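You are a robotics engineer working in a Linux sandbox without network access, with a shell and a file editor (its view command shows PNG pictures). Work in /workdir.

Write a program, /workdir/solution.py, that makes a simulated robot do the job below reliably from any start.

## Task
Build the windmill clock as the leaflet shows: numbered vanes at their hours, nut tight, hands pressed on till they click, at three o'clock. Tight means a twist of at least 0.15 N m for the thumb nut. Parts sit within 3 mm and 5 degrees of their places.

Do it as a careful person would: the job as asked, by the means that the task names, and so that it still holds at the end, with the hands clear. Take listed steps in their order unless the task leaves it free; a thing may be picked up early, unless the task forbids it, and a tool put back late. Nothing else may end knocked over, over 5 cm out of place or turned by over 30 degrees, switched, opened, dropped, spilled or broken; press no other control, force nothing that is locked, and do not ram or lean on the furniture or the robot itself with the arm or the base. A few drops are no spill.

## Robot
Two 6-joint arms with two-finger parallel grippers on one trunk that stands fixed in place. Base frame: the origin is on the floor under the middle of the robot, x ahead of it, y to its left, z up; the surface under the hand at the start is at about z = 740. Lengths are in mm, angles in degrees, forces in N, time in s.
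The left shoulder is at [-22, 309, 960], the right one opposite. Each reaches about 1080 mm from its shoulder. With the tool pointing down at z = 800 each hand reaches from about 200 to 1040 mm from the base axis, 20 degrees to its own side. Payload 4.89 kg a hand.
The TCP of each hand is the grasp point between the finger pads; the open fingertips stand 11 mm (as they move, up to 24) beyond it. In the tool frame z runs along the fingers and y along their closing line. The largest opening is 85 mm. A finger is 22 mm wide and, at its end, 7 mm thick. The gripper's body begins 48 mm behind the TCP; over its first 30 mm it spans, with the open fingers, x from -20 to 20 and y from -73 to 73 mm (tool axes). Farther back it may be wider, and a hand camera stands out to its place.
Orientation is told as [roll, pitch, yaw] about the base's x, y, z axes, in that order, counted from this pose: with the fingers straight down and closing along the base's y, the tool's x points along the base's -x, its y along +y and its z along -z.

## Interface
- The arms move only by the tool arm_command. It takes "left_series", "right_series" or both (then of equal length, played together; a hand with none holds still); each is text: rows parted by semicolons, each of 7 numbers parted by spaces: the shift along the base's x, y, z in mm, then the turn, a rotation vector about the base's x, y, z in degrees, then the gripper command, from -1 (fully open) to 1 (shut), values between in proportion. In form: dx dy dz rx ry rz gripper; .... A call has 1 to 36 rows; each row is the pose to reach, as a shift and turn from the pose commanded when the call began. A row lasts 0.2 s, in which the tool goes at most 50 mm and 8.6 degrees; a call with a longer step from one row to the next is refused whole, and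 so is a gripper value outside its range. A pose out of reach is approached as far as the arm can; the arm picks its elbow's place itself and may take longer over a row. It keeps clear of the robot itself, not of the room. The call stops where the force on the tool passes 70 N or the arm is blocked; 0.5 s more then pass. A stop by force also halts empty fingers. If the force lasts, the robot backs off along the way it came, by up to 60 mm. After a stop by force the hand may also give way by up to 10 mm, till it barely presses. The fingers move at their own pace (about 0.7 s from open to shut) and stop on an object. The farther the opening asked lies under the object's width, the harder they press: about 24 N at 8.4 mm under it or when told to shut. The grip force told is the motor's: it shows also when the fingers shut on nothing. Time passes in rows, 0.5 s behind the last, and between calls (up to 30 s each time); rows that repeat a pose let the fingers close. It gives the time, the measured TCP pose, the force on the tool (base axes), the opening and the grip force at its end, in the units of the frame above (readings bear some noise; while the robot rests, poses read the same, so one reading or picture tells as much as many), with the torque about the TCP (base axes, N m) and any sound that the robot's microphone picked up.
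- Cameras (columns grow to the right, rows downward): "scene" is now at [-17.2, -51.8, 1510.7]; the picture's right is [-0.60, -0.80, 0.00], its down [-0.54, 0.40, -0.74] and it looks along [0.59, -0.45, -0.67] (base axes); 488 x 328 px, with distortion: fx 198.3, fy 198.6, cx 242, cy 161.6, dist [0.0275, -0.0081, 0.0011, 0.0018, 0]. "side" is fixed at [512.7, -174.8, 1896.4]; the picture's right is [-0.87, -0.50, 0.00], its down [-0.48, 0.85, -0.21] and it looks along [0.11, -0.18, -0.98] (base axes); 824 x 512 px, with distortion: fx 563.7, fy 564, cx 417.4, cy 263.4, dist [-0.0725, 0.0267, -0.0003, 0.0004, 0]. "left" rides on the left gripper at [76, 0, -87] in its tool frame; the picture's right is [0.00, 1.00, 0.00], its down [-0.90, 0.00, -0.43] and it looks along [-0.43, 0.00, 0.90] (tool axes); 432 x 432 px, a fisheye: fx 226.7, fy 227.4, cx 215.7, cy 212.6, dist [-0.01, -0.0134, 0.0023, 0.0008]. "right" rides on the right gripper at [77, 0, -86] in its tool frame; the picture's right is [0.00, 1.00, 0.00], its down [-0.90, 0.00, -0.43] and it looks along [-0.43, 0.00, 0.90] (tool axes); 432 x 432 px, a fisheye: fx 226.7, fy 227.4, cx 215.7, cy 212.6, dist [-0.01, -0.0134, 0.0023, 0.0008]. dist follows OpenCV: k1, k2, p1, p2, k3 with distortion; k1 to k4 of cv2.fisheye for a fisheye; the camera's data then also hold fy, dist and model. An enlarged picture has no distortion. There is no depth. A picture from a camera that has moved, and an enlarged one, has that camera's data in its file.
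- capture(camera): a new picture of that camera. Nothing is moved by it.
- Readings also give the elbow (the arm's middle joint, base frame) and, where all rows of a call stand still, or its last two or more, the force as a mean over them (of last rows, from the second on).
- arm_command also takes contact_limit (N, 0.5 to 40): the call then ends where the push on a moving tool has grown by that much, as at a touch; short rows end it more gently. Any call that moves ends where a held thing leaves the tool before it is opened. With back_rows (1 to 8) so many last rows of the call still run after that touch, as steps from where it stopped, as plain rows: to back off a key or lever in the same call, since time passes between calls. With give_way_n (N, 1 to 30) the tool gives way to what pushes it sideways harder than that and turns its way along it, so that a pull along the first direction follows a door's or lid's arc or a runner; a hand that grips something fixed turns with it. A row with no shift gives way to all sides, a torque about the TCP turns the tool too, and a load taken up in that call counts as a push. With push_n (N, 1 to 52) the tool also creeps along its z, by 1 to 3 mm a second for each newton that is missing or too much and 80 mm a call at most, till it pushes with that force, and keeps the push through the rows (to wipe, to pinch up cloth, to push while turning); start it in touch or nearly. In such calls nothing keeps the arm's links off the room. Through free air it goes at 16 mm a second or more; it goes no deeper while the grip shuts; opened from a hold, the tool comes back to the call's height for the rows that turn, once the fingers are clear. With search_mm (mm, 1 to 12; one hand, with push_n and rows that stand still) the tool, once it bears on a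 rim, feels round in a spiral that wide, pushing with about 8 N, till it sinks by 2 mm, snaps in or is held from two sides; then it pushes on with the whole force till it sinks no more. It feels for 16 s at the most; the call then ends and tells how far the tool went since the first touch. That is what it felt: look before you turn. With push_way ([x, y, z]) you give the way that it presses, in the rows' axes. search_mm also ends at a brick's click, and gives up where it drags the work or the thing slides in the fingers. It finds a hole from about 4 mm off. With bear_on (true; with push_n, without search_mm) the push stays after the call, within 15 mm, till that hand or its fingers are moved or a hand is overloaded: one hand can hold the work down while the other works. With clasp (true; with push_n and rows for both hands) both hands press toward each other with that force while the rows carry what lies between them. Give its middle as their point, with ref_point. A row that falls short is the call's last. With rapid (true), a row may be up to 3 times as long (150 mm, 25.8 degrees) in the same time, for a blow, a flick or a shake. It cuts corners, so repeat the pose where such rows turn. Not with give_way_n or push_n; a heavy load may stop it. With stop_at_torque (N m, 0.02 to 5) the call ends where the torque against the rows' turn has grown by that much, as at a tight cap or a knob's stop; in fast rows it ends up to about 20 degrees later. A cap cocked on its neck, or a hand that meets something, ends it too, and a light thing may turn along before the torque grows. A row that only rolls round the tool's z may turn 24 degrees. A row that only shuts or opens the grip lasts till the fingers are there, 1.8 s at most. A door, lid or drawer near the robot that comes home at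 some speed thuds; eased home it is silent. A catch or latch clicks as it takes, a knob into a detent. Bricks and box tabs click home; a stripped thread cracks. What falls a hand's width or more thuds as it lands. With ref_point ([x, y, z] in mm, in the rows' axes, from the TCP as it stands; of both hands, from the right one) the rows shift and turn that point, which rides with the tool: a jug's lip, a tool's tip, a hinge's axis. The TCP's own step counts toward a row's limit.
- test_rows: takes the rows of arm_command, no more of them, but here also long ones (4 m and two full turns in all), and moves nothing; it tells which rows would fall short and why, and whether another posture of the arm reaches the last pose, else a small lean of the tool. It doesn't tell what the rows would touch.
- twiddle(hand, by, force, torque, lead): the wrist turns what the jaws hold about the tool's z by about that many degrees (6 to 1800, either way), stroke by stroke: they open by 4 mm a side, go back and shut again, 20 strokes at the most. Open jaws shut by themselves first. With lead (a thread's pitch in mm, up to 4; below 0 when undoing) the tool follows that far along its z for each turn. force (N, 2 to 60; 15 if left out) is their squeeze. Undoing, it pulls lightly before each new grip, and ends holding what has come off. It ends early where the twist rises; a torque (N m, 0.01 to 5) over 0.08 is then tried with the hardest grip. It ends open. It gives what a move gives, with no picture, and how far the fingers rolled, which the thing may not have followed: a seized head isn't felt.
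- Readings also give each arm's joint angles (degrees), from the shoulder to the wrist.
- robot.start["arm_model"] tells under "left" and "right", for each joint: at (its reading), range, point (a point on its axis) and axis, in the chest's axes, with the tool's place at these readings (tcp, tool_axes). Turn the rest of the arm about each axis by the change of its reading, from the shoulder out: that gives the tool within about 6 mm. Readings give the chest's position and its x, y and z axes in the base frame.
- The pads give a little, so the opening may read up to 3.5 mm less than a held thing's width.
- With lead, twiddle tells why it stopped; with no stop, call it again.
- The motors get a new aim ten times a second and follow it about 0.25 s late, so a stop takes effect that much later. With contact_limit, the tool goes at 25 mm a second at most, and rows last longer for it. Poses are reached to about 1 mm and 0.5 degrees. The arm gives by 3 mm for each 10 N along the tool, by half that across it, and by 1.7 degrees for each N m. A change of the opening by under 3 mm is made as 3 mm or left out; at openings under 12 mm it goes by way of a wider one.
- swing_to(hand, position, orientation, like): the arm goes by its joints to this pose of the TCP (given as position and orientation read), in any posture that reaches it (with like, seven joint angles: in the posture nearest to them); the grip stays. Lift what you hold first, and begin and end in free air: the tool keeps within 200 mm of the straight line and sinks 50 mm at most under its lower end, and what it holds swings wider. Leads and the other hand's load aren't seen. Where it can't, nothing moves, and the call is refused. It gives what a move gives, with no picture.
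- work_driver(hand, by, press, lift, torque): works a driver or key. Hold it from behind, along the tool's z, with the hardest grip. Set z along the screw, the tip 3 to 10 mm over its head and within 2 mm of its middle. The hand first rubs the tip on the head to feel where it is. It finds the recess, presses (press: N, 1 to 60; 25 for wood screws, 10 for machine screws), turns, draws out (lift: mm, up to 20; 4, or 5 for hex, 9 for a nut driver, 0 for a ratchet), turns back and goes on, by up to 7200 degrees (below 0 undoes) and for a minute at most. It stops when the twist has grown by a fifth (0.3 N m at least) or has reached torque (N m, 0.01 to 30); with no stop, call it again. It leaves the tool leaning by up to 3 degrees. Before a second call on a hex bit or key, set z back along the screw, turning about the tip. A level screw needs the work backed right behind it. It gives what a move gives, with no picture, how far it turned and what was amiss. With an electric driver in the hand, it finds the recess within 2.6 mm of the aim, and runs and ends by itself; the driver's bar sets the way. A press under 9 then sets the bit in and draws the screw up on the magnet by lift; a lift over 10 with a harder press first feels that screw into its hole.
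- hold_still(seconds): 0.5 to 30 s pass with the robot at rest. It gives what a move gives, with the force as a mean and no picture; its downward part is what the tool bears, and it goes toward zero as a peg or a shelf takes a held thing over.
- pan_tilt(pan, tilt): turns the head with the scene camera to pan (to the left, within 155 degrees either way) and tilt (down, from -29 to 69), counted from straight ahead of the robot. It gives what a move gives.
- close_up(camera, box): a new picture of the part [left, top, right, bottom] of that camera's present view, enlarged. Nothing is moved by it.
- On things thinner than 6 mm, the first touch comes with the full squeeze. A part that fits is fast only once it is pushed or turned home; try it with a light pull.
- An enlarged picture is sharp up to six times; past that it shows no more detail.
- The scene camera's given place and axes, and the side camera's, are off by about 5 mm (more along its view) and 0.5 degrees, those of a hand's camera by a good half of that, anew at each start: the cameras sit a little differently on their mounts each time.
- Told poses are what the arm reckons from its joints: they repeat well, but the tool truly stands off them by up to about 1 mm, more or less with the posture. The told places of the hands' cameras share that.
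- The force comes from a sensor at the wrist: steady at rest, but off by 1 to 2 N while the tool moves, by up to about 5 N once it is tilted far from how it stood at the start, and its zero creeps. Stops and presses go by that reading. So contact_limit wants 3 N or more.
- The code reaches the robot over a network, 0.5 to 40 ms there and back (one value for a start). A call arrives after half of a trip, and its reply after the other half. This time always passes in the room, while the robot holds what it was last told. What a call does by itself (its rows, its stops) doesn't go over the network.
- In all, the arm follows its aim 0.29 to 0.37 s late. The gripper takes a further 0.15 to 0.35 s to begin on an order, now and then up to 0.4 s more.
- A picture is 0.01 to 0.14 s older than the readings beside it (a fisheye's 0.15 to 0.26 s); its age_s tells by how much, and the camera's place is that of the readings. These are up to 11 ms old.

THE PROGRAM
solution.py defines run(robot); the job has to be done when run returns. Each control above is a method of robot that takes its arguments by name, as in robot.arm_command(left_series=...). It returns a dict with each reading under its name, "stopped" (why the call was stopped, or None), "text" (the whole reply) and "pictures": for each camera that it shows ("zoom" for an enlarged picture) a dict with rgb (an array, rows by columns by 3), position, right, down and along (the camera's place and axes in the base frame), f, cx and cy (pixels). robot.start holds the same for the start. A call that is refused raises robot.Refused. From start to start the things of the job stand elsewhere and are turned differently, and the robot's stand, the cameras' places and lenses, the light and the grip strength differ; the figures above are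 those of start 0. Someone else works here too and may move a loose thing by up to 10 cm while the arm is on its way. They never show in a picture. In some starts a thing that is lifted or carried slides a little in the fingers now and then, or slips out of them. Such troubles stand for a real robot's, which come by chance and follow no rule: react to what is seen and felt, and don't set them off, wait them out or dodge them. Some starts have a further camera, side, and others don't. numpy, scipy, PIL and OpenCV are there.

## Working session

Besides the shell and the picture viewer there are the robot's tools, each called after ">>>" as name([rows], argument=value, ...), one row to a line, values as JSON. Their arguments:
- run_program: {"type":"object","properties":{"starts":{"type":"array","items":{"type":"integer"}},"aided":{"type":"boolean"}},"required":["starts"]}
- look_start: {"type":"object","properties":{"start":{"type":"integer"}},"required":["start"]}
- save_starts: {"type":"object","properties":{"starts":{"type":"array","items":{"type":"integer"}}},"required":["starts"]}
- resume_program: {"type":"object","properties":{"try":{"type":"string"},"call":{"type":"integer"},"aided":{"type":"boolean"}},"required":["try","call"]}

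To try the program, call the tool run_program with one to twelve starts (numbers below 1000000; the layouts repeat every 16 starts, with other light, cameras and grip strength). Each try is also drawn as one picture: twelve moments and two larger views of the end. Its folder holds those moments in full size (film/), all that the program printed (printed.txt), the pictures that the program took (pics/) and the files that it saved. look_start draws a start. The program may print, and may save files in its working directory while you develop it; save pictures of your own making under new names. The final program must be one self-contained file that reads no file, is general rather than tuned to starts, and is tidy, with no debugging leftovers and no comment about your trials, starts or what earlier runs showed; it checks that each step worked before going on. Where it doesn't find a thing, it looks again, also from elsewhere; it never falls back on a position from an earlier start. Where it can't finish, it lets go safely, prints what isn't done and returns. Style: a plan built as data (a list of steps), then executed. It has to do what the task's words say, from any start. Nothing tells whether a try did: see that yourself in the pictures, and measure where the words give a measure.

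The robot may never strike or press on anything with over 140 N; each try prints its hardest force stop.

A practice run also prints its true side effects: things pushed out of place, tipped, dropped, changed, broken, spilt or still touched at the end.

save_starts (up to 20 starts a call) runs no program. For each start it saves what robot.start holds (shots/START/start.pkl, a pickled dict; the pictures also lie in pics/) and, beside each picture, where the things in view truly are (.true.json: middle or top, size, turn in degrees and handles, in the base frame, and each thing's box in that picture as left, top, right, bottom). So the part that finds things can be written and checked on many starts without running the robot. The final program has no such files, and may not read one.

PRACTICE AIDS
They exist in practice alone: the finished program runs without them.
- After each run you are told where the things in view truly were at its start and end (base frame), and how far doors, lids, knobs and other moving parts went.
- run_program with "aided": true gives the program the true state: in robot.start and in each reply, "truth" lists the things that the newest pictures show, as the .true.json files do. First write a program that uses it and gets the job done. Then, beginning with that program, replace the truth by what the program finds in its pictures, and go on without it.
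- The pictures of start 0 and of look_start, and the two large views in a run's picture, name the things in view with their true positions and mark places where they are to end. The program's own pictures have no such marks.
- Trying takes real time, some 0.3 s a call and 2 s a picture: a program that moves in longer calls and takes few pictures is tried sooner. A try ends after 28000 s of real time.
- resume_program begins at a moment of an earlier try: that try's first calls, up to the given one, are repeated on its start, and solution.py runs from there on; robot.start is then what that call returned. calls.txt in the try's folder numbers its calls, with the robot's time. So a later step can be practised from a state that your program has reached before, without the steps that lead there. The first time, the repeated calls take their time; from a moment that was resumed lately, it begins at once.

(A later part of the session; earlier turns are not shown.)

```bash
cd /workdir && cat src/g_job.py
```

```text
# ---------------------------------------------------------------- the work

class Load:
    """A part in an arm's fingers, meant for this hour; hold is its pose in the tool frame."""

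    def __init__(self, arm, kind, hour, hold):
        self.arm, self.kind, self.hour, self.hold, self.width = arm, kind, hour, hold, arm.width

    @property
    def pose(self):
        return self.arm.pose @ self.hold

    @property
    def stance(self):
        """The part's pose as it first touches flat ground, with the fingertips level."""
        tool = inv(self.hold)
        closing = tool[:3, 1]
        levelled = turn(*unit(np.cross((0, 0, 1), closing)) * np.degrees(np.arcsin(closing[2])))
        points = np.vstack([MODELS[self.kind].shape.points, apply(tool, gripper(round(self.width)).points)])
        return shift(z=-apply(levelled, points)[:, 2].min()) @ levelled

    @property
    def is_lost(self):
        return self.arm.width < 0.55 * self.width


class Job:
    """The steps of the plan and the moves that they are made of."""

    TRIES = 7
    STANDOFF = 45.0    # the hand looks at a part from this far before its grasp
    MOST_DRAW = 40.0   # the frame is drawn no farther than this, unless neither arm reaches it then
    BEARING = 4.5      # aiming this much too low makes the arm press with about 9 N
    TIGHT = 0.15       # N m
    FIRM_PUSH = 32.0   # N

    def __init__(self, robot):
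        self.link = Link(robot)
        self.scene = Scene(self.link)
        self.planner = Planner(self.scene)
        self.load = None
        self.todo = set(range(len(PLAN)))
        self.fastened = False      # once the nut has been turned, nothing under it is taken off again

    # ------------------------------------------------------------ taking and carrying

    def approach(self, kind, hour):
        """Brings open fingers over a part of this kind, until it is seen to lie as was thought."""
        for _ in range(6):
            self.scene.find(kind)
            part, arm, grasp, direct = self.planner.choose(kind, hour)
            if grasp is None:
                part = self.scene.inspect(part)
                if part and self.planner.choose(kind, hour)[2] is None:
                    self.rake(part)
                continue
            if not arm.calibrated:
                self.scene.calibrate(arm)
            arm.opening = grasp.opening
            self.scene.travel(arm, arm.within_reach(part.pose @ grasp.tool @ shift(z=-self.STANDOFF)))
            seen = self.scene.examine(part, arm)
            if seen is None:
                self.planner.failures.append(part.pose @ grasp.tool)
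            elif seen.kind == kind and abs(difference(seen.pose, part.pose)).max() < 2.5:
                return seen, arm, grasp, direct
        raise Trouble(f"the {kind} is not seen well enough to be grasped")

    def rake(self, part):
        """Pushes a part that cannot be grasped where it lies to a better place, with shut fingers."""
        try:
            arm, tool, stroke = self.planner.raking(part)
        finally:
            self.scene.lose(part)
        arm.opening = 0
        self.scene.travel(arm, shift(z=25) @ tool)
        self.planner.failures.append(tool)
        if not arm.move(tool, step=4, contact_limit=5):
            arm.move(shift(*stroke) @ tool, step=5, contact_limit=8)
        arm.move(shift(*-0.05 * stroke) @ arm.aim, shift(z=30) @ arm.aim)
        if self.scene.on_wheel(part):
            self.scene.find_wheel()

    def take(self, kind, hour):
        """Picks up a part of this kind. Tells whether the grasp is fit for its seat."""
        part, arm, grasp, direct = self.approach(kind, hour)
        tool = part.pose @ grasp.tool
        arm.move(tool @ shift(z=-24))
        arm.move(tool, step=5, contact_limit=7)
        if norm(difference(tool, arm.pose)[:3]) < 3:
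            arm.set_opening(0)
        if abs(arm.width - grasp.width) > 4:
            self.planner.failures.append(tool)
            arm.set_opening(grasp.opening)
            arm.move(arm.within_reach(tool @ shift(z=-self.STANDOFF)))
            raise Trouble(f"the fingers did not get hold of the {kind}")
        self.scene.loose.remove(part)
        self.load = Load(arm, kind, hour, inv(arm.pose) @ part.pose)
        way_out = self.planner.way_out(part)
        if way_out.any():
            arm.move(arm.within_reach(shift(*way_out, 1) @ arm.aim), step=5, contact_limit=8)
        return direct

    def carry(self, pose):
        """Brings the load to this pose."""
        load = self.load
        if load.arm.move(*self.planner.route(load, pose @ inv(load.hold))) or load.is_lost:
            raise Trouble(f"the {load.kind} slipped or met something on its way")

    def measure_load(self, also=np.empty((0, 3))):
        """Finds how the load sits in the fingers. Returns the picture, which also shows these points."""
        load, shape = self.load, MODELS[self.load.kind].shape
        points = apply(load.pose, shape.points)
        pictures = [load.arm.picture(np.vstack([around(points, 8), also]))]
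        match = fit(shape, load.pose, pictures, FLAT, 5)
        if match.score < 0.8:
            slid = [load.arm.pose @ shift(x, 0, z) @ turn(y=pitch) @ load.hold
                    for x in (0, -8, 8) for z in (0, 4) for pitch in (0, -12, 12)]
            other = best_of(fit(shape, guess, pictures, FREE, 5) for guess in slid)
            match = other if other.score > match.score + 0.1 else match
        if match.score < 0.45:
            raise Trouble(f"the {load.kind} is not seen in the fingers")
        load.hold = inv(load.arm.pose) @ match.pose
        return pictures

    def let_go(self):
        """Opens the fingers and draws back. Returns the part as it should lie now."""
        load, self.load = self.load, None
        part, arm = Part(load.kind, load.pose), load.arm
        self.planner.slips = self.planner.slips + 1 if load.is_lost else 0
        arm.set_opening(max(arm.width, load.width) + RELEASE)
        arm.move(arm.aim @ shift(z=-15), arm.within_reach(arm.aim @ shift(z=-self.STANDOFF)))
        return part

    def set_down(self):
        """Lays the load on a free place of the board."""
        load, spot = self.load, self.planner.free_spot(self.load)
        self.carry(shift(z=18) @ spot @ load.stance)
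        load.arm.move(shift(z=-6) @ spot @ load.stance @ inv(load.hold), step=3, contact_limit=4)
        self.let_go()
        self.scene.loose.append(Part(load.kind, spot))

    # ------------------------------------------------------------ seating

    def clear_wheel(self, but):
        """Takes loose parts of other kinds off the wheel, the highest first."""
        for part in sorted(self.scene.loose, key=lambda part: -part.middle[2]):
            if part.kind != but and self.scene.on_wheel(part):
                self.take(part.kind, 12)
                self.set_down()

    def bring(self, kind, hour):
        """Fetches a part and lines it up over its seat. Returns the seat in the wheel's frame."""
        self.clear_wheel(but=kind)
        for _ in range(4):
            if self.take(kind, hour):
                goal = inv(self.scene.wheel) @ self.planner.best_seat(self.load)
                self.carry(self.scene.wheel @ shift(z=MODELS[kind].rise) @ goal)
                self.line_up(goal)
                return goal
            self.set_down()
        raise Trouble(f"the {kind} cannot be brought to its place")

    def measure_both(self):
        """Takes the poses of the load and of the wheel under it from one picture."""
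        pictures = self.measure_load(box(self.scene.wheel @ shift(z=20), 60, 60, 0))
        self.scene.track_wheel(pictures, MODELS[self.load.kind].shape.at(self.load.pose))

    def line_up(self, goal):
        """Holds the load right over its seat."""
        load, model = self.load, MODELS[self.load.kind]
        for _ in range(4):
            self.measure_both()
            tool = self.scene.wheel @ shift(z=model.rise) @ goal @ inv(load.hold)
            if not load.arm.reaches(tool, 2, 174) or lean(tool) > model.most_lean + 4:
                raise Trouble(f"the {load.kind} sits askew in the fingers")
            if abs(difference(tool, load.arm.pose)).max() < 1.5:
                return
            load.arm.move(tool)
        raise Trouble(f"the {load.kind} does not stay in line with its place")

    def settle(self, goal, leeway):
        """Lowers the load to within the leeway of its seat.

        Where it catches, it is lowered once more; a round part then feels for the spindle.
        Failing that, it is lifted and lined up anew.
        """
        load, arm, model = self.load, self.load.arm, MODELS[self.load.kind]
        for _ in range(3):
            seated = self.scene.wheel @ goal
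            tool = seated @ inv(load.hold)
            for feel in (False, False, model is not VANE_MODEL):
                if feel:
                    arm.follow([arm.aim], push_n=9, push_way=[0, 0, -1], search_mm=3)
                else:
                    arm.move(shift(z=arm.pose[2, 3] - tool[2, 3] - 1) @ tool, shift(z=-1.5) @ tool,
                             step=3, contact_limit=9)
                if load.is_lost:
                    raise Trouble(f"the {load.kind} slipped out of the fingers")
                if load.pose[2, 3] - seated[2, 3] < leeway:
                    return
            arm.move(shift(z=model.rise) @ tool)
            self.line_up(goal)
        raise Trouble(f"the {load.kind} does not go down on its place")

    def look_at_seat(self, arm, part):
        """Returns a picture of the part on the wheel, and takes the wheel's pose from it."""
        scene = self.scene
        pictures = [arm.picture(np.vstack([around(part.points, 10), box(scene.wheel @ shift(z=20), 70, 70, 0)]))]
        scene.track_wheel(pictures, part.model.shape.at(part.pose))
        return pictures

    def release(self, rise=0.0):
        """Lets go of the load and checks that it sits on its seat, or by rise above it."""
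        scene, arm, hour = self.scene, self.load.arm, self.load.hour
        part = self.let_go()
        scene.loose.append(part)
        if not scene.is_seated(part.kind, hour, self.look_at_seat(arm, part), rise):
            raise Trouble(f"the {part.kind} does not sit on its place")

    # ------------------------------------------------------------ turning and pressing

    def wring(self, arm, grip, twist):
        """Grips the nut, bears down so that the frame cannot turn along, twists and opens again."""
        arm.move(grip)
        arm.set_opening(0)
        try:
            if abs(arm.width - 26.5) > 3:
                raise Trouble("the fingers did not get hold of the nut")
            arm.move(shift(z=-self.BEARING) @ grip, step=2.5)
            return twist(arm)
        finally:
            arm.move(shift(z=self.BEARING) @ arm.aim)
            arm.set_opening(38)

    def run_down(self, arm):
        """Turns the nut as far as the wrist goes. Tells whether it met its seat."""
        return arm.move(shift(z=-THREAD_PITCH * 300 / 360) @ arm.aim @ turn(z=300), stop_at_torque=0.15)

    def nip_up(self, arm):
        """Turns the nut by degrees until it is well tight. Returns the twist that it has borne."""
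        zero, twists = arm.read("torque")[2], [0, 0]
        while twists[-2] < 2 * self.TIGHT - 0.04 and len(twists) < 18:
            arm.move(arm.aim @ turn(z=3))
            twists = sorted(twists + [arm.read("torque")[2] - zero])
        return twists[-2]

    def point(self, goal):
        """Turns the clock hand that rests on the spindle until it points at its hour."""
        load = self.load
        for _ in range(4):
            self.measure_both()
            off, hub = wrapped(heading(self.scene.wheel @ goal) - heading(load.pose)), load.pose[:3, 3]
            if abs(off) < 1.2 or self.link.clicked:
                return
            load.arm.move(shift(*hub) @ turn(z=off) @ shift(*-hub) @ load.arm.aim)
        raise Trouble(f"the {load.kind} does not point at its hour")

    def push_home(self, arm):
        """Pushes straight down, harder and harder, until a click is heard or something gives."""
        start, floor = arm.aim, arm.pose[2, 3] - 3.5
        for depth in np.arange(2, 24, 2):
            if not self.link.clicked and arm.read("wrist_force")[2] < self.FIRM_PUSH and arm.pose[2, 3] > floor:
                arm.move(shift(z=-depth) @ start)
        arm.move(shift(z=arm.pose[2, 3] - start[2, 3]) @ start)

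    def press_hub(self, arm, hand):
        """Presses a clock hand home with a fingertip on either side of the spindle."""
        arm.opening = 8
        tool = level(*hand.pose[:3, 3], heading(arm.aim @ DOWN)) @ shift(z=9.5 + fingertip(8)) @ DOWN
        arm.move(shift(z=20) @ tool)
        arm.move(shift(z=-2) @ tool, step=3, contact_limit=4)
        self.push_home(arm)
        arm.move(arm.within_reach(shift(z=self.STANDOFF) @ tool))

    # ------------------------------------------------------------ the steps

    def look_round(self, *_):
        self.scene.spot_wheel()
        for station in self.scene.STATIONS[:2]:
            self.scene.survey(*station)

    def draw_frame_near(self, *_):
        """Draws the frame a little nearer by its rim, if an upright hand does not reach over the spindle."""
        scene = self.scene

        def shortfall(arm):
            return arm.SPARE_REACH + 2 - arm.posture(scene.wheel @ shift(z=110) @ DOWN).spare

        scene.find("nut")
        nut = next(part for part in scene.loose if part.kind == "nut")
        arm = min(scene.arms, key=lambda arm: (max(shortfall(arm), self.MOST_DRAW), norm(nut.middle - arm.base)))
        if shortfall(arm) > 0:
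            tool, arm.opening = self.planner.rim_grasp(arm), 34
            draw = shift(*(shortfall(arm) + 2) * unit((arm.base - scene.wheel[:3, 3]) * (1, 1, 0)))
            scene.travel(arm, shift(z=35) @ tool)
            if not arm.move(tool, step=5, contact_limit=7):
                arm.set_opening(0)
                arm.move(draw @ tool, step=4)
                arm.set_opening(34)
            arm.move(shift(z=35) @ arm.aim)
            scene.find_wheel()
            if shortfall(arm) > 2:
                raise Trouble("the frame did not come along")

    def set_vane(self, kind, hour):
        self.settle(self.bring(kind, hour), 6.0)
        self.release()
        self.scene.mount(kind, hour)

    def set_cover(self, kind, hour):
        self.settle(self.bring(kind, hour), 12.0)
        self.release()
        self.scene.mount(kind, hour)

    def start_nut(self, kind, hour):
        self.settle(self.bring(kind, hour), THREAD_LENGTH + 3)
        self.release(THREAD_LENGTH)

    def tighten_nut(self, kind, hour):
        scene = self.scene
        nut = Part(kind, scene.wheel @ seat(kind, hour))
        grip = nut.pose @ shift(z=2.8 + fingertip(26)) @ DOWN
        arm = max(scene.arms, key=lambda arm: (min(arm.posture(grip).spare, arm.SPARE_REACH), arm is scene.working))
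        grip, arm.opening = grip @ turn(z=arm.posture(grip).roll - 155), 38
        scene.travel(arm, shift(z=30) @ grip)
        twist, self.fastened = 0.0, True
        for _ in range(12):
            if twist < self.TIGHT + 0.04 and self.wring(arm, grip, self.run_down):
                twist = self.wring(arm, grip, self.nip_up)
        arm.move(arm.within_reach(shift(z=35) @ arm.aim))
        if twist < self.TIGHT + 0.04 or not scene.is_seated(kind, hour, self.look_at_seat(arm, nut)):
            raise Trouble("the nut is not tight on the cover")
        scene.mount(kind, hour)
        print(f"The nut is tight: it bore {twist:.2f} N m.")

    def press_hand(self, kind, hour):
        """A hand that has clicked is fast: from then on it is never lifted again."""
        goal = self.bring(kind, hour)
        arm, self.link.heard = self.load.arm, ""
        try:
            self.settle(goal, 3.0)
            self.point(goal)
            self.push_home(arm)
        except Trouble:
            if not self.link.clicked:
                raise
        if not self.link.clicked:
            self.release()
            self.press_hub(arm, Part(kind, self.scene.wheel @ goal))
        if not self.link.clicked:
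            raise Trouble(f"the {kind} did not click")
        if self.load:
            self.let_go()
        self.scene.mount(kind, hour)

    def check_parts(self, *_):
        """Looks the mounted parts over. One that has left its seat is to be set anew, as is what covers it."""
        scene = self.scene
        amiss, cover = scene.amiss(), ("cover", 12)
        if amiss and not self.fastened:
            anew = amiss + [cover, ("nut", 12)]
            if cover in scene.mounted:
                scene.loose.append(Part("cover", scene.wheel @ seat(*cover)))
            scene.mounted = [place for place in scene.mounted if place not in anew]
            self.todo |= {index for index, step in enumerate(PLAN) if step[1:] in anew}
            scene.leads.append(scene.wheel[:3, 3])
        if amiss:
            raise Trouble("not on their seats: " + ", ".join(f"{kind} at {hour}" for kind, hour in amiss))

    # ------------------------------------------------------------ going through the plan

    def free_hand(self):
        if self.load and self.load.is_lost:
            self.scene.leads.append(self.let_go().middle)
        elif self.load:
            self.set_down()

    def recover(self):
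        """Frees the hand after a step went wrong, and takes a fresh look at the clock."""
        self.free_hand()
        if self.scene.wheel is not None:
            self.scene.find_wheel()
            if not self.fastened:
                self.check_parts()

    def work(self):
        """Does the first step that is still to do, until none is left or one has failed too often."""
        failures, troubled = Counter(), False
        while self.todo and failures[min(self.todo)] < self.TRIES:
            index = min(self.todo)
            try:
                if troubled:
                    self.recover()
                self.perform(PLAN[index])
                self.todo.remove(index)
                troubled = False
            except Trouble as trouble:
                print(f"{describe(PLAN[index])}: {trouble}")
                failures[index] += 1
                troubled = True

    def perform(self, step):
        getattr(self, step.action)(step.kind, step.hour)

    def withdraw(self):
        """Lets go of what is still held and takes both hands clear of the work."""
        for move in (self.free_hand, *(functools.partial(self.scene.park, arm) for arm in self.scene.arms)):
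            try:
                move()
            except Trouble as trouble:
                print(f"withdrawing: {trouble}")


def describe(step):
    return step.action.replace("_", " ") + (f" ({step.kind} at {step.hour})" if step.kind else "")


def run(robot):
    job = Job(robot)
    job.work()
    job.withdraw()
    undone = [describe(PLAN[index]) for index in sorted(job.todo)]
    print("Not done: " + ", ".join(undone) if undone else "The clock is built.")
```

```bash
cd /workdir && cat src/e_scene.py
```

```text
# ---------------------------------------------------------------- where things are

def box(centre, *half):
    """The corners of a box around a point, or around a pose's origin."""
    corners = np.array(list(itertools.product(*((-h, h) for h in half))), float)
    return apply(centre, corners) if np.ndim(centre) == 2 else corners + centre


def around(points, margin):
    return (points[::5, None] + box(np.zeros(3), margin, margin, 0)).reshape(-1, 3)


class Scene:
    """What is known of the board, the wheel and the loose parts, and how it is found out."""

    HAND_CORNERS = np.array([(x, y, z, 1) for x, y in rectangle(25, 73) for z in (-48, -240)]
                            + [(105, y, -90, 1) for y in (-25, 25)]).T
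    BEYOND = 150.0             # no part of an arm goes farther beyond the board's ends: a wall may be there
    FOREARM = 53.0             # half of its thickness
    TRAVEL_HEIGHT = 125.0      # of the TCP over the board: the fingers clear the spindle
    FOUND = 0.55               # the least score of a part that counts as seen
    WHEEL_FOUND = 0.4
    STATIONS = [(0, -330, 0), (0, 330, 0), (0, 0, 0),      # x, y and yaw on the board, to survey from
                (40, -440, 90), (40, 440, 90), (0, -150, 90), (0, 150, 90)]

    def __init__(self, link):
        self.link, self.arms = link, [Arm(link, "right"), Arm(link, "left")]
        self.board = self.wheel = self.working = None
        self.mounted = [("plain", 12)]     # kinds and hours; the vane for twelve comes mounted
        self.loose = []
        self.leads = []                    # places at which a part went missing
        self.ghosts = []                   # parts that were not there on a closer look

    @property
    def clock(self):
        return FRAME + joined(MODELS[kind].shape.at(seat(kind, hour)) for kind, hour in self.mounted)

    @property
    def seated(self):
        return [Part(kind, self.wheel @ seat(kind, hour)) for kind, hour in self.mounted]

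    def mount(self, kind, hour):
        """Notes that a part which was loose now belongs to the clock."""
        self.mounted.append((kind, hour))
        self.loose = [part for part in self.loose if not (part.kind == kind and part.is_at(self.seated[-1]))]

    def heights(self, points, margin=0.0):
        """How high the points are over the board, widened by the margin, or over the table."""
        local = apply(inv(self.board), points)
        return local[..., 2] + BOARD_THICKNESS * (abs(local[..., :2]) > BOARD_SIZE / 2 + margin).any(-1)

    def strain(self, arm, tools):
        """What tool poses cost: more where the hand sticks out over the board's edges, infinite out of bounds."""
        corners = (inv(self.board) @ tools @ self.HAND_CORNERS)[..., :2, :]
        behind = corners[..., 0, :].max(-1) - BOARD_SIZE[0] / 2
        beside = abs(corners[..., 1, :]).max(-1) - BOARD_SIZE[1] / 2
        forearm = abs(apply(inv(self.board), arm.posture(tools).forearm)[..., 1]) + self.FOREARM - BOARD_SIZE[1] / 2
        allowed = arm.reaches(tools) & (np.maximum(beside, forearm) < self.BEYOND)
        return np.where(allowed, 1.5 * (behind - 15).clip(0) + 0.3 * (beside - 70).clip(0), np.inf)

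    def travel(self, arm, pose):
        """Moves the empty hand to the pose, once the other arm is out of the way."""
        if self.working is not arm:
            self.park(self.arms[arm is self.arms[0]])
            self.working = arm
        arm.travel(pose, self.board[2, 3] + self.TRAVEL_HEIGHT)

    def park(self, arm):
        pose = level(*arm.base[:2] * (1, 0.85) + (380, 0), TABLE + 290) @ DOWN
        if abs(difference(pose, arm.aim)).max() > 5:
            arm.travel(pose, TABLE + 200)

    def viewpoint(self, arm, target, distance, yaws, least_tilt=0):
        """The best pose from which the arm's camera looks down on the target, and its cost."""
        outward = np.cross((0, 0, -1), unit((target - arm.base) * (1, 1, 0)))
        options = list(itertools.product(range(least_tilt, 41, 10), enumerate(yaws)))
        back = shift(*-arm.lens[:3, 3] - distance * unit(np.array([-0.14, 0, 1])))
        poses = np.array([shift(*target) @ turn(*outward * tilt) @ turn(z=yaw) @ DOWN @ back
                          for tilt, (_, yaw) in options])
        costs = [tilt + 2 * rank for tilt, (rank, _) in options] + self.strain(arm, poses)
        return costs.min(), poses[costs.argmin()]

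    def view(self, target, distance, yaws=None, arm=None, least_tilt=0):
        """Brings a hand's camera over the target. Returns that arm."""
        choices = []
        for each in [arm] if arm else self.arms:
            near = heading(each.aim @ DOWN) + np.array([0, 40, -40, 80, -80, 130, -130, 180])
            cost, pose = self.viewpoint(each, target, distance, near if yaws is None else yaws, least_tilt)
            cost += 0.05 * norm(target - each.base) + 15 * (each is not self.working)
            choices.append((cost, pose, each))
        cost, pose, arm = min(choices, key=lambda choice: choice[0])
        if cost == np.inf:
            raise Trouble(f"no camera gets a view of {target.round()}")
        if not arm.calibrated:
            self.calibrate(arm)
        self.travel(arm, pose)
        return arm

    # ------------------------------------------------------------ the wheel

    def spot_wheel(self):
        """Finds the wheel roughly, from wherever the cameras are; else from other places."""
        head, plane = Camera(self.link.robot, "scene"), level(700, -100, TABLE + BOARD_THICKNESS)
        for pan in (None, 0, -45, 45):
            if pan is not None:
                self.link.call("pan_tilt", pan=pan, tilt=45)
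                for arm, side in zip(self.arms, (-1, 1)):
                    arm.travel(level(450, side * (350 - abs(pan) * 3), TABLE + 330) @ DOWN, TABLE + 300)
            whole = head.picture()
            cameras = [lambda points: head.picture(whole.told, points)] + [a.picture for a in self.arms]
            for picture, closer in zip([whole, None, None], cameras):
                for rough in sightings(self.clock, 20, [picture or closer(None)], plane, (450, 800), 4, count=3):
                    match = self.search_wheel([closer(box(rough.pose, 170, 170, 20))], rough.pose, 40)
                    if match.score > self.WHEEL_FOUND:
                        self.wheel = self.board = match.pose
                        return
        raise Trouble("the clock frame is nowhere to be seen")

    def search_wheel(self, pictures, near, reach):
        clock = self.clock
        guesses = sightings(clock, 20, pictures, near, (130 + reach, 130 + reach), 2, count=3)
        score, pose = best_of(fit(clock, shift(z=z) @ guess.pose, pictures, LEVEL, 6)
                              for guess in guesses for z in (-10, 0, 10))
        hours = round(wrapped(heading(near) - heading(pose)) / 30)
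        unturned = fit(clock, pose @ turn(z=30 * hours), pictures, LEVEL, 3)
        if unturned.score > score - 0.06:      # a full wheel looks much the same at every hour
            score, pose = unturned
        return Match(score, level(*pose[:2, 3], near[2, 3], heading(pose)))

    def find_wheel(self, arm=None):
        """Looks for the wheel around the place where it was."""
        for distance, tilt in ((300, 0), (400, 10)):
            viewer = self.view(self.wheel[:3, 3], distance, arm=arm, least_tilt=tilt)
            match = self.search_wheel([viewer.picture(box(self.wheel, 200, 240, 20))], self.wheel, 130)
            if match.score > self.WHEEL_FOUND:
                self.wheel = match.pose
                return
        raise Trouble("the clock frame is not where it was")

    def calibrate(self, arm):
        """Finds how the camera sits on the hand, from several views of the wheel."""
        arm.calibrated = True
        try:
            self.find_wheel(arm)
            pictures = []
            for distance, yaw, tilt in ((260, 0, 0), (190, 100, 0), (210, 0, 30), (190, -100, 0)):
                yaw += arm.posture(arm.aim).bearing
                self.view(apply(self.wheel, (0, 0, 20)), distance, [yaw, yaw + 25, yaw - 25], arm, tilt)
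                pictures += [arm.picture(box(self.wheel @ shift(z=20), h, h, 10)) for h in (125, 55)]
            self.adjust(arm.camera, pictures)
        except Trouble:
            arm.calibrated, arm.camera.mount = False, np.eye(4)
            raise

    def adjust(self, camera, pictures):
        clock, trials = self.clock, []
        for depth in (-12, -6, 0, 6, 12):
            camera.mount = shift(z=depth)
            trials.append((fit(clock, self.wheel, pictures[::2], LEVEL, 7, calibrate=True), camera.mount))
        match, camera.mount = max(trials, key=lambda trial: trial[0].score)
        start = level(*match.pose[:2, 3], self.wheel[2, 3], heading(match.pose))
        wheel = fit(clock, start, pictures, LEVEL * (1, 1, 0.2, 1, 1, 1), 3, calibrate=True).pose
        if min(fit(clock, wheel, [picture], FIXED, 0).score for picture in pictures) < 0.3:
            raise Trouble(f"the {camera.name} camera could not be calibrated")
        self.wheel, self.board = wheel, shift(z=wheel[2, 3] - self.board[2, 3]) @ self.board

    def track_wheel(self, pictures, others=Shape()):
        """Takes the wheel's pose anew from pictures in which it is about where it was."""
        clock = self.clock
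        match = fit(clock, self.wheel, pictures, FLAT, 5, others)
        if match.score < self.FOUND:
            turned = (fit(clock, self.wheel @ turn(z=yaw), pictures, FLAT, 5, others) for yaw in (-8, -4, 4, 8))
            match = best_of([match, *turned])
        if match.score < self.WHEEL_FOUND:
            raise Trouble("the wheel is not where it was")
        self.wheel = match.pose

    def is_seated(self, kind, hour, pictures, rise=0.0):
        """Whether the pictures show this part on its seat, or by rise above it."""
        model, place = MODELS[kind], shift(z=rise) @ self.wheel @ seat(kind, hour)
        above = joined(MODELS[other].shape.at(self.wheel @ seat(other, at)) for other, at in self.mounted
                       if MODELS[other].seat[2, 3] > model.seat[2, 3])
        guesses = [place @ turn(z=yaw) for yaw in ((0,) if model.symmetry == 360 else (-10, 0, 10))]
        flat, free = (best_of(fit(model.shape, guess, pictures, slack, 3, above) for guess in guesses)
                      for slack in (FLAT, FREE))
        seen = free if free.score > flat.score + 0.15 else flat
        off, lifted = difference(seen.pose, place), apply(seen.pose - place, model.shape.points)[:, 2].max()
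        return (seen.score > 0.45 and norm(off[:2]) < 2.5 and off[2] < 2 and lifted < 4.5
                and (model.symmetry < 360 or abs(off[5]) < 3))

    def amiss(self):
        """The mounted parts that none of several views shows on their seats."""
        doubtful = self.mounted[1:]
        for yaw in (0, 120, -120):
            if doubtful:
                yaws = heading(self.wheel) + yaw + np.array([0, 30, -30, 60, -60])
                arm = self.view(apply(self.wheel, (0, 0, 30)), 250, yaws, least_tilt=20 * (yaw == 0))
                self.track_wheel([arm.picture(box(self.wheel @ shift(z=25), 150, 150, 0))])
                doubtful = [place for place in doubtful if not self.confirms(arm, *place)]
        return doubtful

    def confirms(self, arm, kind, hour):
        part = Part(kind, self.wheel @ seat(kind, hour))
        pictures = [arm.picture(around(part.points, 10))]
        return (self.is_seated(kind, hour, pictures)
                and (kind not in NUMERALS or numeral(pictures, part.pose) in (kind, None)))

    # ------------------------------------------------------------ loose parts

    def from_spindle(self, points):
        """How near to the spindle the points come, seen from above."""
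        return norm(points[..., :2] - self.wheel[:2, 3], axis=-1).min(-1)

    def on_wheel(self, part):
        return self.from_spindle(part.points) < DIAL_RADIUS + 7

    def on_spindle(self, part):
        return self.from_spindle(part.pose[None, :3, 3]) < 6

    def locate(self, guess, pictures):
        """Fits a part near the guess: lying flat, else leaning on the board's edge, else on other things."""
        shape, eye, pivot = guess.model.shape, pictures[0].place[:3, 3], guess.middle
        pictures = [picture for picture in pictures if picture.shows(guess.points).mean() > 0.1] or pictures
        flat = shift(*pivot) @ turn(z=heading(guess.pose)) @ shift(*-apply(inv(guess.pose), pivot))
        crowded = self.on_wheel(guess) or any(
            not part.is_at(guess) and KDTree(part.points[:, :2]).query(guess.points[:, :2])[0].min() < 2
            for part in self.loose)

        def raised(pose, height):
            return shift(*(pivot - eye) * height / (pivot - eye)[2]) @ pose

        def resting(pose, height=0):
            for _ in range(2):
                pose = raised(pose, height - self.heights(apply(pose, shape.points)).min())
            return pose

        def tilted(*angles):
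            return [shift(*pivot) @ turn(*angle * way) @ shift(*-pivot) @ flat
                    for angle in angles for way in circle(1, 8)]

        def likely(match, stage):
            points = apply(match.pose, shape.points)
            sunk, afloat = -self.heights(points, -2.5).min(), self.heights(points, 2.5).min() * (not crowded)
            doubt = 0.04 * stage + 0.03 * max(sunk - 2, afloat - 2, 0) + 0.004 * max(lean(match.pose) - 20, 0)
            return Match(match.score - doubt, match.pose)

        top = self.board[2, 3] - flat[2, 3]
        board = BOARD.at(shift(z=-1.5) @ self.board)
        beside_rim = RIM_RADIUS - 8 < self.from_spindle(guess.points) < DIAL_RADIUS + 20
        roof = self.clock.at(self.wheel) if beside_rim else Shape()
        stages = [(FLAT, board + roof, [raised(flat, top), raised(flat, top - BOARD_THICKNESS)]),
                  (FREE, board, [guess.pose] + [resting(pose) for pose in tilted(8, 20, 35)])]
        if crowded:
            stages.append((FREE, board, [resting(pose, h) for pose in [flat] + tilted(15) for h in (10, 20, 32, 50)]))
        best = Match(0.0, guess.pose)
        for stage, (slack, others, starts) in enumerate(stages):
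            if best.score < 0.8:
                best = best_of([best] + [likely(fit(shape, start, pictures, slack, 4, others), stage)
                                         for start in starts])
        kind = numeral(pictures, best.pose) if guess.model is VANE_MODEL else guess.kind
        return Part(kind or guess.kind, best.pose, best.score - 0.12 * (kind is None))

    def sighted(self, kind, pictures, plane, half, count):
        model = MODELS[kind]
        turns = range(0, model.symmetry, 5)
        return [Part(kind, pose, score) for score, pose in
                sightings(model.shape, model.face, pictures, plane, half, 1.3, turns, count, model.dark)]

    def recognise(self, pictures, plane, half, kinds):
        """The loose parts of these kinds that the pictures show around the plane's origin."""
        vanes = any(MODELS[kind] is VANE_MODEL for kind in kinds)
        guesses = self.sighted("plain", pictures, plane, half, 20) if vanes else []
        for kind in kinds:
            if MODELS[kind] is not VANE_MODEL:
                guesses += self.sighted(kind, pictures, plane, half, 5)
        mounted, found = self.seated, []
        for guess in sorted(guesses, key=lambda part: -part.score):
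            sure = [part for part in mounted + found if part.score > 0.75]
            if guess.score > 0.45 and not any(guess.is_at(part) for part in sure):
                found.append(self.locate(guess, pictures))
                found[-1].score -= 0.1 * sum(found[-1].is_at(ghost) for ghost in self.ghosts)
        found = sorted(found, key=lambda part: -part.score)
        return [part for k, part in enumerate(found) if part.score > self.FOUND
                and not any(part.is_at(other) for other in mounted + found[:k])]

    def survey(self, x, y, yaw):
        """Notes the loose parts around this place on the board."""
        wanted = Counter(kind for kind, _ in {step[1:] for step in PLAN if step.kind} - set(self.mounted))
        plane, half = self.board @ level(x, y, 0, yaw), (220, 270)
        arm = self.view(plane[:3, 3], 500, heading(plane) + np.array([0, 180, 30, -30]))
        tiles = [arm.picture(box(plane @ shift(*corner), 115, 140, 0)) for corner in rectangle(105, 130)]
        edges = fit(BOARD, self.board, tiles, FLAT, 15)
        if edges.score > 0.5 and abs(y) > 250:
            self.board = edges.pose
        found = self.recognise(tiles, plane, half, list(wanted))
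        found += [part for part in self.loose if not any(part.is_at(other) for other in found)
                  and (self.on_spindle(part) or (abs(apply(inv(plane), part.middle)[:2]) + 50 > half).any())]
        found.sort(key=lambda part: -part.score)
        self.loose = [part for k, part in enumerate(found)
                      if [other.kind for other in found[:k]].count(part.kind) < wanted[part.kind]]

    def examine(self, part, arm):
        """Looks at a loose part from the hand over it. Returns it as it is now, or None if it is gone."""
        pictures = [arm.picture(around(part.points, 18))]
        seen = self.locate(part, pictures)
        if seen.score < 0.7:
            plane = level(*part.middle[:2], part.pose[2, 3])
            others = [self.locate(guess, pictures) for guess in self.sighted(part.kind, pictures, plane, (80, 80), 3)]
            seen = max([seen] + [other for other in others if norm(other.middle - part.middle) < 30],
                       key=lambda each: each.score)
        if seen.score < self.FOUND:
            self.ghosts.append(part)
            self.lose(part)
            return None
        self.loose = [other for other in self.loose if other is not part and not other.is_at(seen)] + [seen]
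        return seen

    def inspect(self, part):
        """Examines a loose part from straight above; what no camera gets a view of is no part of the clock."""
        try:
            return self.examine(part, self.view(part.middle, 280))
        except Trouble:
            self.ghosts.append(part)
            self.lose(part)
            raise

    def lose(self, part):
        self.loose.remove(part)
        self.leads.append(part.middle)

    def find(self, kind):
        """Follows the leads, then searches the whole board, until a loose part of this kind is known."""
        while self.leads:
            self.survey(*apply(inv(self.board), self.leads.pop())[:2].clip(-350, 350) * (0.3, 1), 0)
        for station in self.STATIONS:
            if any(part.kind == kind for part in self.loose):
                return
            self.survey(*station)
        if not any(part.kind == kind for part in self.loose):
            self.ghosts.clear()
            raise Trouble(f"no {kind} is to be seen")
```

```bash
cd /workdir && cat src/c_vision.py src/d_arm.py
```

```text
# ---------------------------------------------------------------- pictures

Match = namedtuple("Match", "score pose")
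# How far a fitted pose may stray from its guess: shifts along x, y, z and turns about them.
FIXED = np.full(6, 0.01)
FLAT = np.array([30, 30, 0.01, 0.01, 0.01, 30])
LEVEL = np.array([30, 30, 10, 0.01, 0.01, 30])
FREE = np.array([30, 30, 4, 12, 12, 30])
MOUNT = np.array([3, 3, 7, 0.4, 0.4, 0.4])


def best_of(matches):
    return max(matches, key=lambda match: match.score, default=Match(0.0, np.eye(4)))


class Camera:
    """Takes enlarged pictures; mount is how the camera truly sits, relative to its told place."""

    def __init__(self, robot, name):
        self.robot, self.name, self.mount = robot, name, np.eye(4)
        self.native = robot.start["pictures"][name]
        self.size = np.array(self.native["rgb"].shape[1::-1])

    def picture(self, place=None, points=None, hand=Shape()):
        """A picture of the whole view, or of these points as the camera sees them from its place."""
        low, high = np.zeros(2), self.size
        if points is not None:
            local = apply(inv(place), points)
            slope = norm(local[:, :2], axis=1) / np.maximum(local[:, 2], 1)
            spread = np.arctan(slope).clip(0, 0.95) if self.native["model"] == "fisheye" else slope
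            pixels = (unit(local[:, :2]) * spread[:, None] * self.native["f"]
                      + (self.native["cx"], self.native["cy"])).clip(0, self.size)
            half = np.maximum(np.ptp(pixels, axis=0) / 2 + 6, 40)
            middle = ((pixels.min(0) + pixels.max(0)) / 2)
            low, high = (middle - half).clip(0), np.minimum(middle + half, self.size)
        reply = self.robot.close_up(camera=self.name, box=[int(v) for v in (*low, *high)])
        return Picture(reply["pictures"]["zoom"], self, hand)


def told_place(data):
    return rigid(np.transpose([data["right"], data["down"], data["along"]]), data["position"])


class Picture:
    """A picture without distortion; hand is the shape of the gripper that stands in its way."""

    def __init__(self, data, camera, hand):
        self.colours = cv2.GaussianBlur(data["rgb"].astype(np.float32), (0, 0), 0.8)
        self.told, self.camera, self.hand = told_place(data), camera, hand
        self.focal, self.middle = data["f"], np.array([data["cx"], data["cy"]]) - 0.25     # to pixel centres

    @property
    def place(self):
        return self.told @ self.camera.mount

    def project(self, points):
        local = apply(inv(self.place), points)
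        return local[..., :2] / np.maximum(local[..., 2:], 1) * self.focal + self.middle

    def shows(self, points):
        pixels = self.project(points)
        shown = ((pixels > 2) & (pixels < np.subtract(self.colours.shape[1::-1], 3))).all(-1)
        shown[shown] = ~self.hand.hides(points[shown], self.place[:3, 3])
        return shown

    def sample(self, pixels):
        return cv2.remap(self.colours, pixels.astype(np.float32), None, cv2.INTER_LINEAR,
                         borderMode=cv2.BORDER_REPLICATE)

    def edges_across(self, pixels, normals, reach):
        """Edges on a line across each pixel: their offsets and strengths from 0 to 1."""
        offsets = np.arange(-np.ceil(reach) - 2, np.ceil(reach) + 3)
        line = pixels[:, None] + offsets[:, None] * normals[:, None]
        aside = 1.5 * normals[:, None, ::-1] * (1, -1)
        before, on, after = (self.sample(line + k * aside) for k in (-1, 0, 1))
        profile = (before + on + after) / 3
        slope = norm(profile[:, 2:] - profile[:, :-2], axis=-1) / 2
        low, peak, high = slope[:, :-2], slope[:, 1:-1], slope[:, 2:]
        drift = norm(after - before, axis=-1)[:, 2:-2] / 3
        faint = 1.8 + 0.012 * profile[:, 2:-2].mean(-1)
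        strength = (peak ** 2 - 2 * drift ** 2).clip(0) / (peak ** 2 + faint ** 2)
        fine = 0.5 * (low - high) / np.minimum(low - 2 * peak + high, -1e-6)
        return offsets[2:-2] + fine.clip(-1, 1), strength * (peak >= low) * (peak > high)


class Trace:
    """The edges that one picture shows near those of a shape, within reach (mm) of them."""

    def __init__(self, picture, shape, pose, reach, others):
        eye = picture.place[:3, 3]
        points, tangents = shape.edges(apply(inv(pose), eye))
        placed = apply(pose, points)
        seen = picture.shows(placed)
        seen[seen] = ~others.hides(placed[seen], eye)
        self.picture, self.points, self.share = picture, points[seen], seen.mean()
        if seen.any():
            self.pixels = picture.project(placed[seen])
            along = picture.project(apply(pose, self.points + tangents[seen])) - self.pixels
            scale = picture.focal / np.median(norm(placed[seen] - eye, axis=1))
            self.normals = unit(along)[:, ::-1] * (1, -1)
            self.weights = (norm(along, axis=1) / scale).clip(0, 1)
            self.reach = max(reach * scale, 3)
            self.offsets, self.strengths = picture.edges_across(self.pixels, self.normals, self.reach)

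    def gaps(self, pose, spread):
        """How far the edges found lie from the shape's, and how likely each is the right one."""
        moved = ((self.picture.project(apply(pose, self.points)) - self.pixels) * self.normals).sum(1)
        gaps = self.offsets - moved[:, None]
        return gaps, self.strengths * np.exp(-0.5 * (gaps / spread) ** 2)

    def equations(self, pose, spread):
        """Weighted rows for a change of the pose and of the camera's mount, and their right side."""
        gaps, likely = self.gaps(pose, spread)
        total = likely.sum(1) + 1e-9
        place, placed = self.picture.place, apply(pose, self.points)
        local = apply(inv(place), placed)
        slope = np.c_[self.normals, -(self.normals * local[:, :2]).sum(1) / local[:, 2]]
        slope *= self.picture.focal / local[:, 2:]
        pull = slope @ place[:3, :3].T
        rows = np.c_[pull, np.radians(np.cross(placed - pose[:3, 3], pull)),
                     -slope, -np.radians(np.cross(local, slope))]
        weight = np.sqrt(self.weights * total / (total + 0.3)) / (0.5 + spread)
        return rows * weight[:, None], (likely * gaps).sum(1) / total * weight


def fit(shape, guess, pictures, slack, reach, others=Shape(), calibrate=False):
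    """Moves the shape from the guess until its edges lie on those in the pictures.

    The score is the share of its edges found there. With calibrate, the camera's mount is fitted too.
    """
    pose, camera = guess, pictures[0].camera
    firmness = 1 / np.r_[slack[:5], FIXED[5] if shape is COVER else slack[5], MOUNT]     # the cover is round
    free = 12 if calibrate else 6
    for near, rounds in ((reach, 8), (reach / 4, 4), (0, 3)):
        traces = [Trace(picture, shape, pose, near, others) for picture in pictures]
        traces = [trace for trace in traces if len(trace.points) >= 8]
        if sum(max(trace.share, len(trace.points) / 400) for trace in traces) < 0.2:
            return Match(0.0, guess)
        for progress in np.linspace(1, 0, rounds):
            rows, sides = zip(*(t.equations(pose, (t.reach / 2.5) ** progress) for t in traces))
            drift = np.r_[difference(pose, guess), difference(camera.mount, np.eye(4))]
            rows = np.vstack([*rows, np.diag(firmness)])[:, :free]
            change = np.linalg.solve(rows.T @ rows, rows.T @ np.r_[(*sides, -drift * firmness)])
            pose = nudged(pose, change[:6])
            if calibrate:
                camera.mount = camera.mount @ nudged(np.eye(4), change[6:])
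    found = np.concatenate([trace.gaps(pose, 1.0)[1].max(1) for trace in traces])
    return Match(np.average(found, weights=np.concatenate([t.weights for t in traces])), pose)


def flatten(pictures, plane, half, pixel):
    """What the pictures show of a plane around its origin; rows go along its x, columns along y."""
    x, y = np.meshgrid(*(np.arange(-h, h + pixel / 2, pixel) for h in half), indexing="ij")
    points = apply(plane, np.stack([x, y, 0 * x], -1))
    image, known = np.zeros((*x.shape, 3), np.float32), np.zeros(x.shape, bool)
    for picture in pictures:
        new = ~known
        new[new] = picture.shows(points[new])
        image[new], known = picture.sample(picture.project(points))[new], known | new
    return image, known


def sightings(shape, face, pictures, plane, half, pixel, turns=range(0, 360, 5), count=6, dark=()):
    """Likely poses of a shape that lies on the plane, by the outline that it has at the height face.

    At the points dark, if any, the shape is darker than what lies around it.
    """
    image, known = flatten(pictures, plane @ shift(z=face), half, pixel)
    tone = np.log(cv2.GaussianBlur(image, (0, 0), 0.7) + 25)
    dx, dy = (cv2.Sobel(tone, cv2.CV_32F, *order) / 8 for order in ((0, 1), (1, 0)))
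    xx, xy, yy = (cv2.GaussianBlur((a * b).sum(-1), (0, 0), 0.8) for a, b in ((dx, dx), (dx, dy), (dy, dy)))
    known = cv2.erode(known.astype(np.float32), np.ones((7, 7)))
    points, tangents = shape.edges(np.array([0, 0, 1e4]))
    chosen = np.flatnonzero((abs(points[:, 2] - face) < 1) & (abs(tangents[:, 2]) < 0.5))
    chosen = chosen[::1 + len(chosen) // 70]
    points, ways = points[chosen], np.degrees(np.arctan2(tangents[chosen, 1], tangents[chosen, 0]))
    middle = points.mean(0) * (1, 1, 0)
    margin = int(norm(points - middle, axis=1).max() / pixel) + 2
    fields = []
    for angle in np.radians(np.arange(0, 180, 15)):
        c, s = np.cos(angle), np.sin(angle)
        across = s * s * xx - 2 * s * c * xy + c * c * yy
        field = (4 * across - 3 * (xx + yy)).clip(0) / (across + 0.025 ** 2) * known
        field = cv2.dilate(field.astype(np.float32), np.ones((3, 3)))
        fields.append(np.pad(cv2.GaussianBlur(field, (0, 0), 0.8), margin))
    darkness = cv2.morphologyEx(tone.max(-1), cv2.MORPH_BLACKHAT, np.ones((int(26 / pixel) | 1,) * 2))
    darkness = np.pad((darkness / 0.35).clip(0, 1), margin)

    def mean_under(layers, spots, yaw):
        steps = np.rint(apply(turn(z=yaw), spots - middle) / pixel).astype(int) + margin
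        return sum(layer[row:row + len(known), column:column + known.shape[1]]
                   for layer, (row, column, _) in zip(layers, steps)) / len(steps)

    scores = np.array([mean_under([fields[round(way / 15) % 12] for way in ways + yaw], points, yaw)
                       * (mean_under(itertools.repeat(darkness), dark, yaw) if len(dark) else 1) for yaw in turns])
    best, found = scores.max(0), []
    while len(found) < count and best.max() > 0.3:
        row, column = np.unravel_index(best.argmax(), best.shape)
        yaw = turns[scores[:, row, column].argmax()]
        pose = plane @ level(row * pixel - half[0], column * pixel - half[1], 0, yaw) @ shift(*-middle)
        found.append(Match(best.max(), pose))
        cv2.circle(best, (int(column), int(row)), int(20 / pixel), 0, -1)
    return found


def numeral(pictures, pose):
    """Reads a vane's numeral; one without is "plain"."""
    image, known = flatten(pictures, pose @ shift(42, 0, 9), (15, 16), 0.5)
    grey = image.mean(-1)[:, ::-1]
    paper = cv2.morphologyEx(grey, cv2.MORPH_CLOSE, np.ones((1, 17)))
    ink = (1 - (grey + 5) / (paper + 5)).astype(np.float32)
    if known.mean() < 0.9:
        return None
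    if np.percentile(ink, 90) < 0.15:
        return "plain"
    likeness = {}
    for name, strokes in NUMERALS.items():
        pattern = np.zeros((51, 55), np.float32)
        for bottom, top in strokes:
            cv2.line(pattern, (round(27 + 2 * bottom), 3), (round(27 + 2 * top), 47), 1, 5)
        pattern = cv2.GaussianBlur(pattern, (0, 0), 1.2)
        likeness[name] = cv2.matchTemplate(ink, pattern, cv2.TM_CCOEFF_NORMED).max()
    best = max(likeness, key=likeness.get)
    return best if likeness[best] > 0.55 else None


# ---------------------------------------------------------------- arms

Posture = namedtuple("Posture", "spare roll bearing forearm")


class Arm:
    """One arm: its reach, its straight moves, its gripper and its camera."""

    WRIST_LIMIT = 166.0    # the last joint is kept this near the middle of its range
    SPARE_REACH = 9.0
    LOWEST_WRIST = TABLE + 120

    def __init__(self, link, side):
        self.link, self.side = link, side
        model = link.robot.start["arm_model"][side]
        joints = np.array(model["point"]) + link.reading["chest position"]
        across = np.array(model["axis"][1])
        flat = joints - np.outer(joints @ across, across)
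        self.base = joints[0]
        self.offset = np.dot(joints[6] - joints[0], across)
        self.length = norm(flat[3] - flat[1]) + norm(flat[4] - flat[3])
        self.knuckle = norm((flat[6] - flat[5])[:2])
        self.hand_length = model["point"][5][2] - model["tcp"][2]
        self.aim = self.pose
        self.opening = FULL_OPENING
        self.camera = Camera(link.robot, side)
        self.lens = inv(self.pose) @ told_place(self.camera.native)
        self.calibrated = False

    def read(self, name):
        return self.link.reading[f"{self.side}_{name}"]

    @property
    def pose(self):
        spin = Rotation.from_euler("xyz", self.read("orientation"), degrees=True).as_matrix()
        return rigid(spin, self.read("position")) @ DOWN

    @property
    def width(self):
        return self.read("width")

    def posture(self, poses):
        """For tool poses: the reach to spare, the hand's roll, the arm's bearing and the forearm's end."""
        along, camera_side = poses[..., :3, 2], poses[..., :3, 0]
        wrist = poses[..., :3, 3] - self.hand_length * along - self.base
        radius = np.maximum(norm(wrist[..., :2], axis=-1), abs(self.offset) + 1)
        bearing = np.arctan2(wrist[..., 1], wrist[..., 0]) - np.arcsin(self.offset / radius)
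        across = np.stack([-np.sin(bearing), np.cos(bearing), 0 * bearing], -1)
        outward = unit(np.cross(along, across))
        knuckle = wrist - self.knuckle * outward - self.offset * across
        stretch = norm(knuckle, axis=-1)
        roll = np.arctan2((np.cross(outward, camera_side) * along).sum(-1),
                          -(outward * camera_side).sum(-1))
        height = np.minimum(wrist[..., 2], knuckle[..., 2]) + self.base[2]
        spare = np.min([self.length - stretch, stretch - 180, height - self.LOWEST_WRIST], axis=0)
        return Posture(spare, np.degrees(roll), np.degrees(bearing), knuckle + self.base)

    def reaches(self, poses, spare=SPARE_REACH, wrist=WRIST_LIMIT):
        posture = self.posture(poses)
        return (posture.spare >= spare) & (abs(posture.roll) <= wrist)

    def line(self, start, end, step=45.0):
        """Poses from start to end, a row apart; the wrist turns the way that its range allows."""
        def split(pose):
            axis = np.cross([0, 0, -1], pose[:3, 2])
            tilt, posture = unit(axis) * lean(pose), self.posture(pose)
            return tilt, heading(turn(*-tilt) @ pose @ DOWN), posture.roll + posture.bearing

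        (tilt0, yaw0, round0), (tilt1, yaw1, round1) = split(start), split(end)
        spin = round1 - round0 + wrapped(yaw1 - yaw0 - (round1 - round0))
        travel = end[:3, 3] - start[:3, 3]
        count = 1 + int(max(norm(travel) / step, np.hypot(spin, norm(tilt1 - tilt0)) / 7.8))
        return [shift(*(start[:3, 3] + s * travel)) @ turn(*(tilt0 + s * (tilt1 - tilt0)))
                @ turn(z=yaw0 + s * spin) @ DOWN for s in np.arange(1, count + 1) / count]

    def follow(self, poses, **options):
        """Goes through the poses, one a row. Returns why it stopped early, or None."""
        poses = list(poses) + [poses[-1]]
        command = 1 - 2 * np.clip(self.opening / FULL_OPENING, 0, 1)
        while poses:
            rows = [difference(pose, self.aim) for pose in poses[:36]]
            rows = list(itertools.takewhile(lambda row: norm(row[3:]) < 150, rows))
            text = "; ".join(" ".join(f"{v:.3f}" for v in (*row, command)) for row in rows)
            stopped = self.link.call("arm_command", **{f"{self.side}_series": text}, **options)
            done, poses = poses[:len(rows)], poses[len(rows):]
            if stopped:
                way = [nudged(start, s * difference(end, start))
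                       for start, end in zip([self.aim] + done, done) for s in np.linspace(0, 1, 17)]
                nearest = min(way, key=lambda pose: norm(difference(pose, self.pose)))
                self.aim = nearest if "row's line" in stopped else self.pose
                return stopped
            off = difference(self.pose, done[-1])
            fell_short = norm(off[:3]) > 6 + 0.7 * norm(self.read("wrist_force")) or norm(off[3:]) > 3
            self.aim = self.pose if fell_short else done[-1]
        return None

    def move(self, *targets, step=45.0, **options):
        poses = [self.aim]
        for target in targets:
            if abs(difference(target, poses[-1])).max() > 0.05:
                poses += self.line(poses[-1], target, step)
        return self.follow(poses[1:] or poses, **options)

    def within_reach(self, pose):
        """The pose, drawn toward the arm's base as far as needed."""
        short = max(self.SPARE_REACH / 2 - self.posture(pose).spare, 0)
        return shift(*unit((self.base - pose[:3, 3]) * (1, 1, 0)) * 1.2 * short) @ pose

    def travel(self, pose, height):
        """Up to this height at least, across and down to the pose."""
        height = max(height, min(self.aim[2, 3], pose[2, 3]))
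        above = [self.within_reach(shift(z=max(height - p[2, 3], 0)) @ p) for p in (self.aim, pose)]
        if self.move(*above, pose):
            raise Trouble(f"the {self.side} arm met something on its way")

    def set_opening(self, opening):
        self.opening = opening
        command = 1 - 2 * np.clip(opening / FULL_OPENING, 0, 1)
        self.link.call("arm_command", **{f"{self.side}_series": f"0 0 0 0 0 0 {command:.3f}"})

    def picture(self, points=None):
        if self.link.last != "hold_still":
            self.link.call("hold_still", seconds=0.5)
            if norm(difference(self.pose, self.aim)[:3]) > 1.5 + 0.55 * norm(self.read("wrist_force")):
                self.aim = self.pose       # at rest and unloaded, the tool stands where it is aimed
        return self.camera.picture(self.pose @ self.lens, points, gripper(round(self.width)).at(self.pose))


class Link:
    """The robot's controls, with the newest readings and what has been heard."""

    def __init__(self, robot):
        self.robot, self.reading, self.last, self.heard = robot, robot.start, None, ""

    @property
    def clicked(self):
        return "snap" in self.heard or "click" in self.heard

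    def call(self, control, **arguments):
        try:
            self.reading = getattr(self.robot, control)(**arguments)
        except self.robot.Refused as refusal:
            raise Trouble(f"{control} was refused: {refusal}") from None
        self.last = control
        self.heard += f" {self.reading.get('heard') or ''}"
        return self.reading["stopped"]
```

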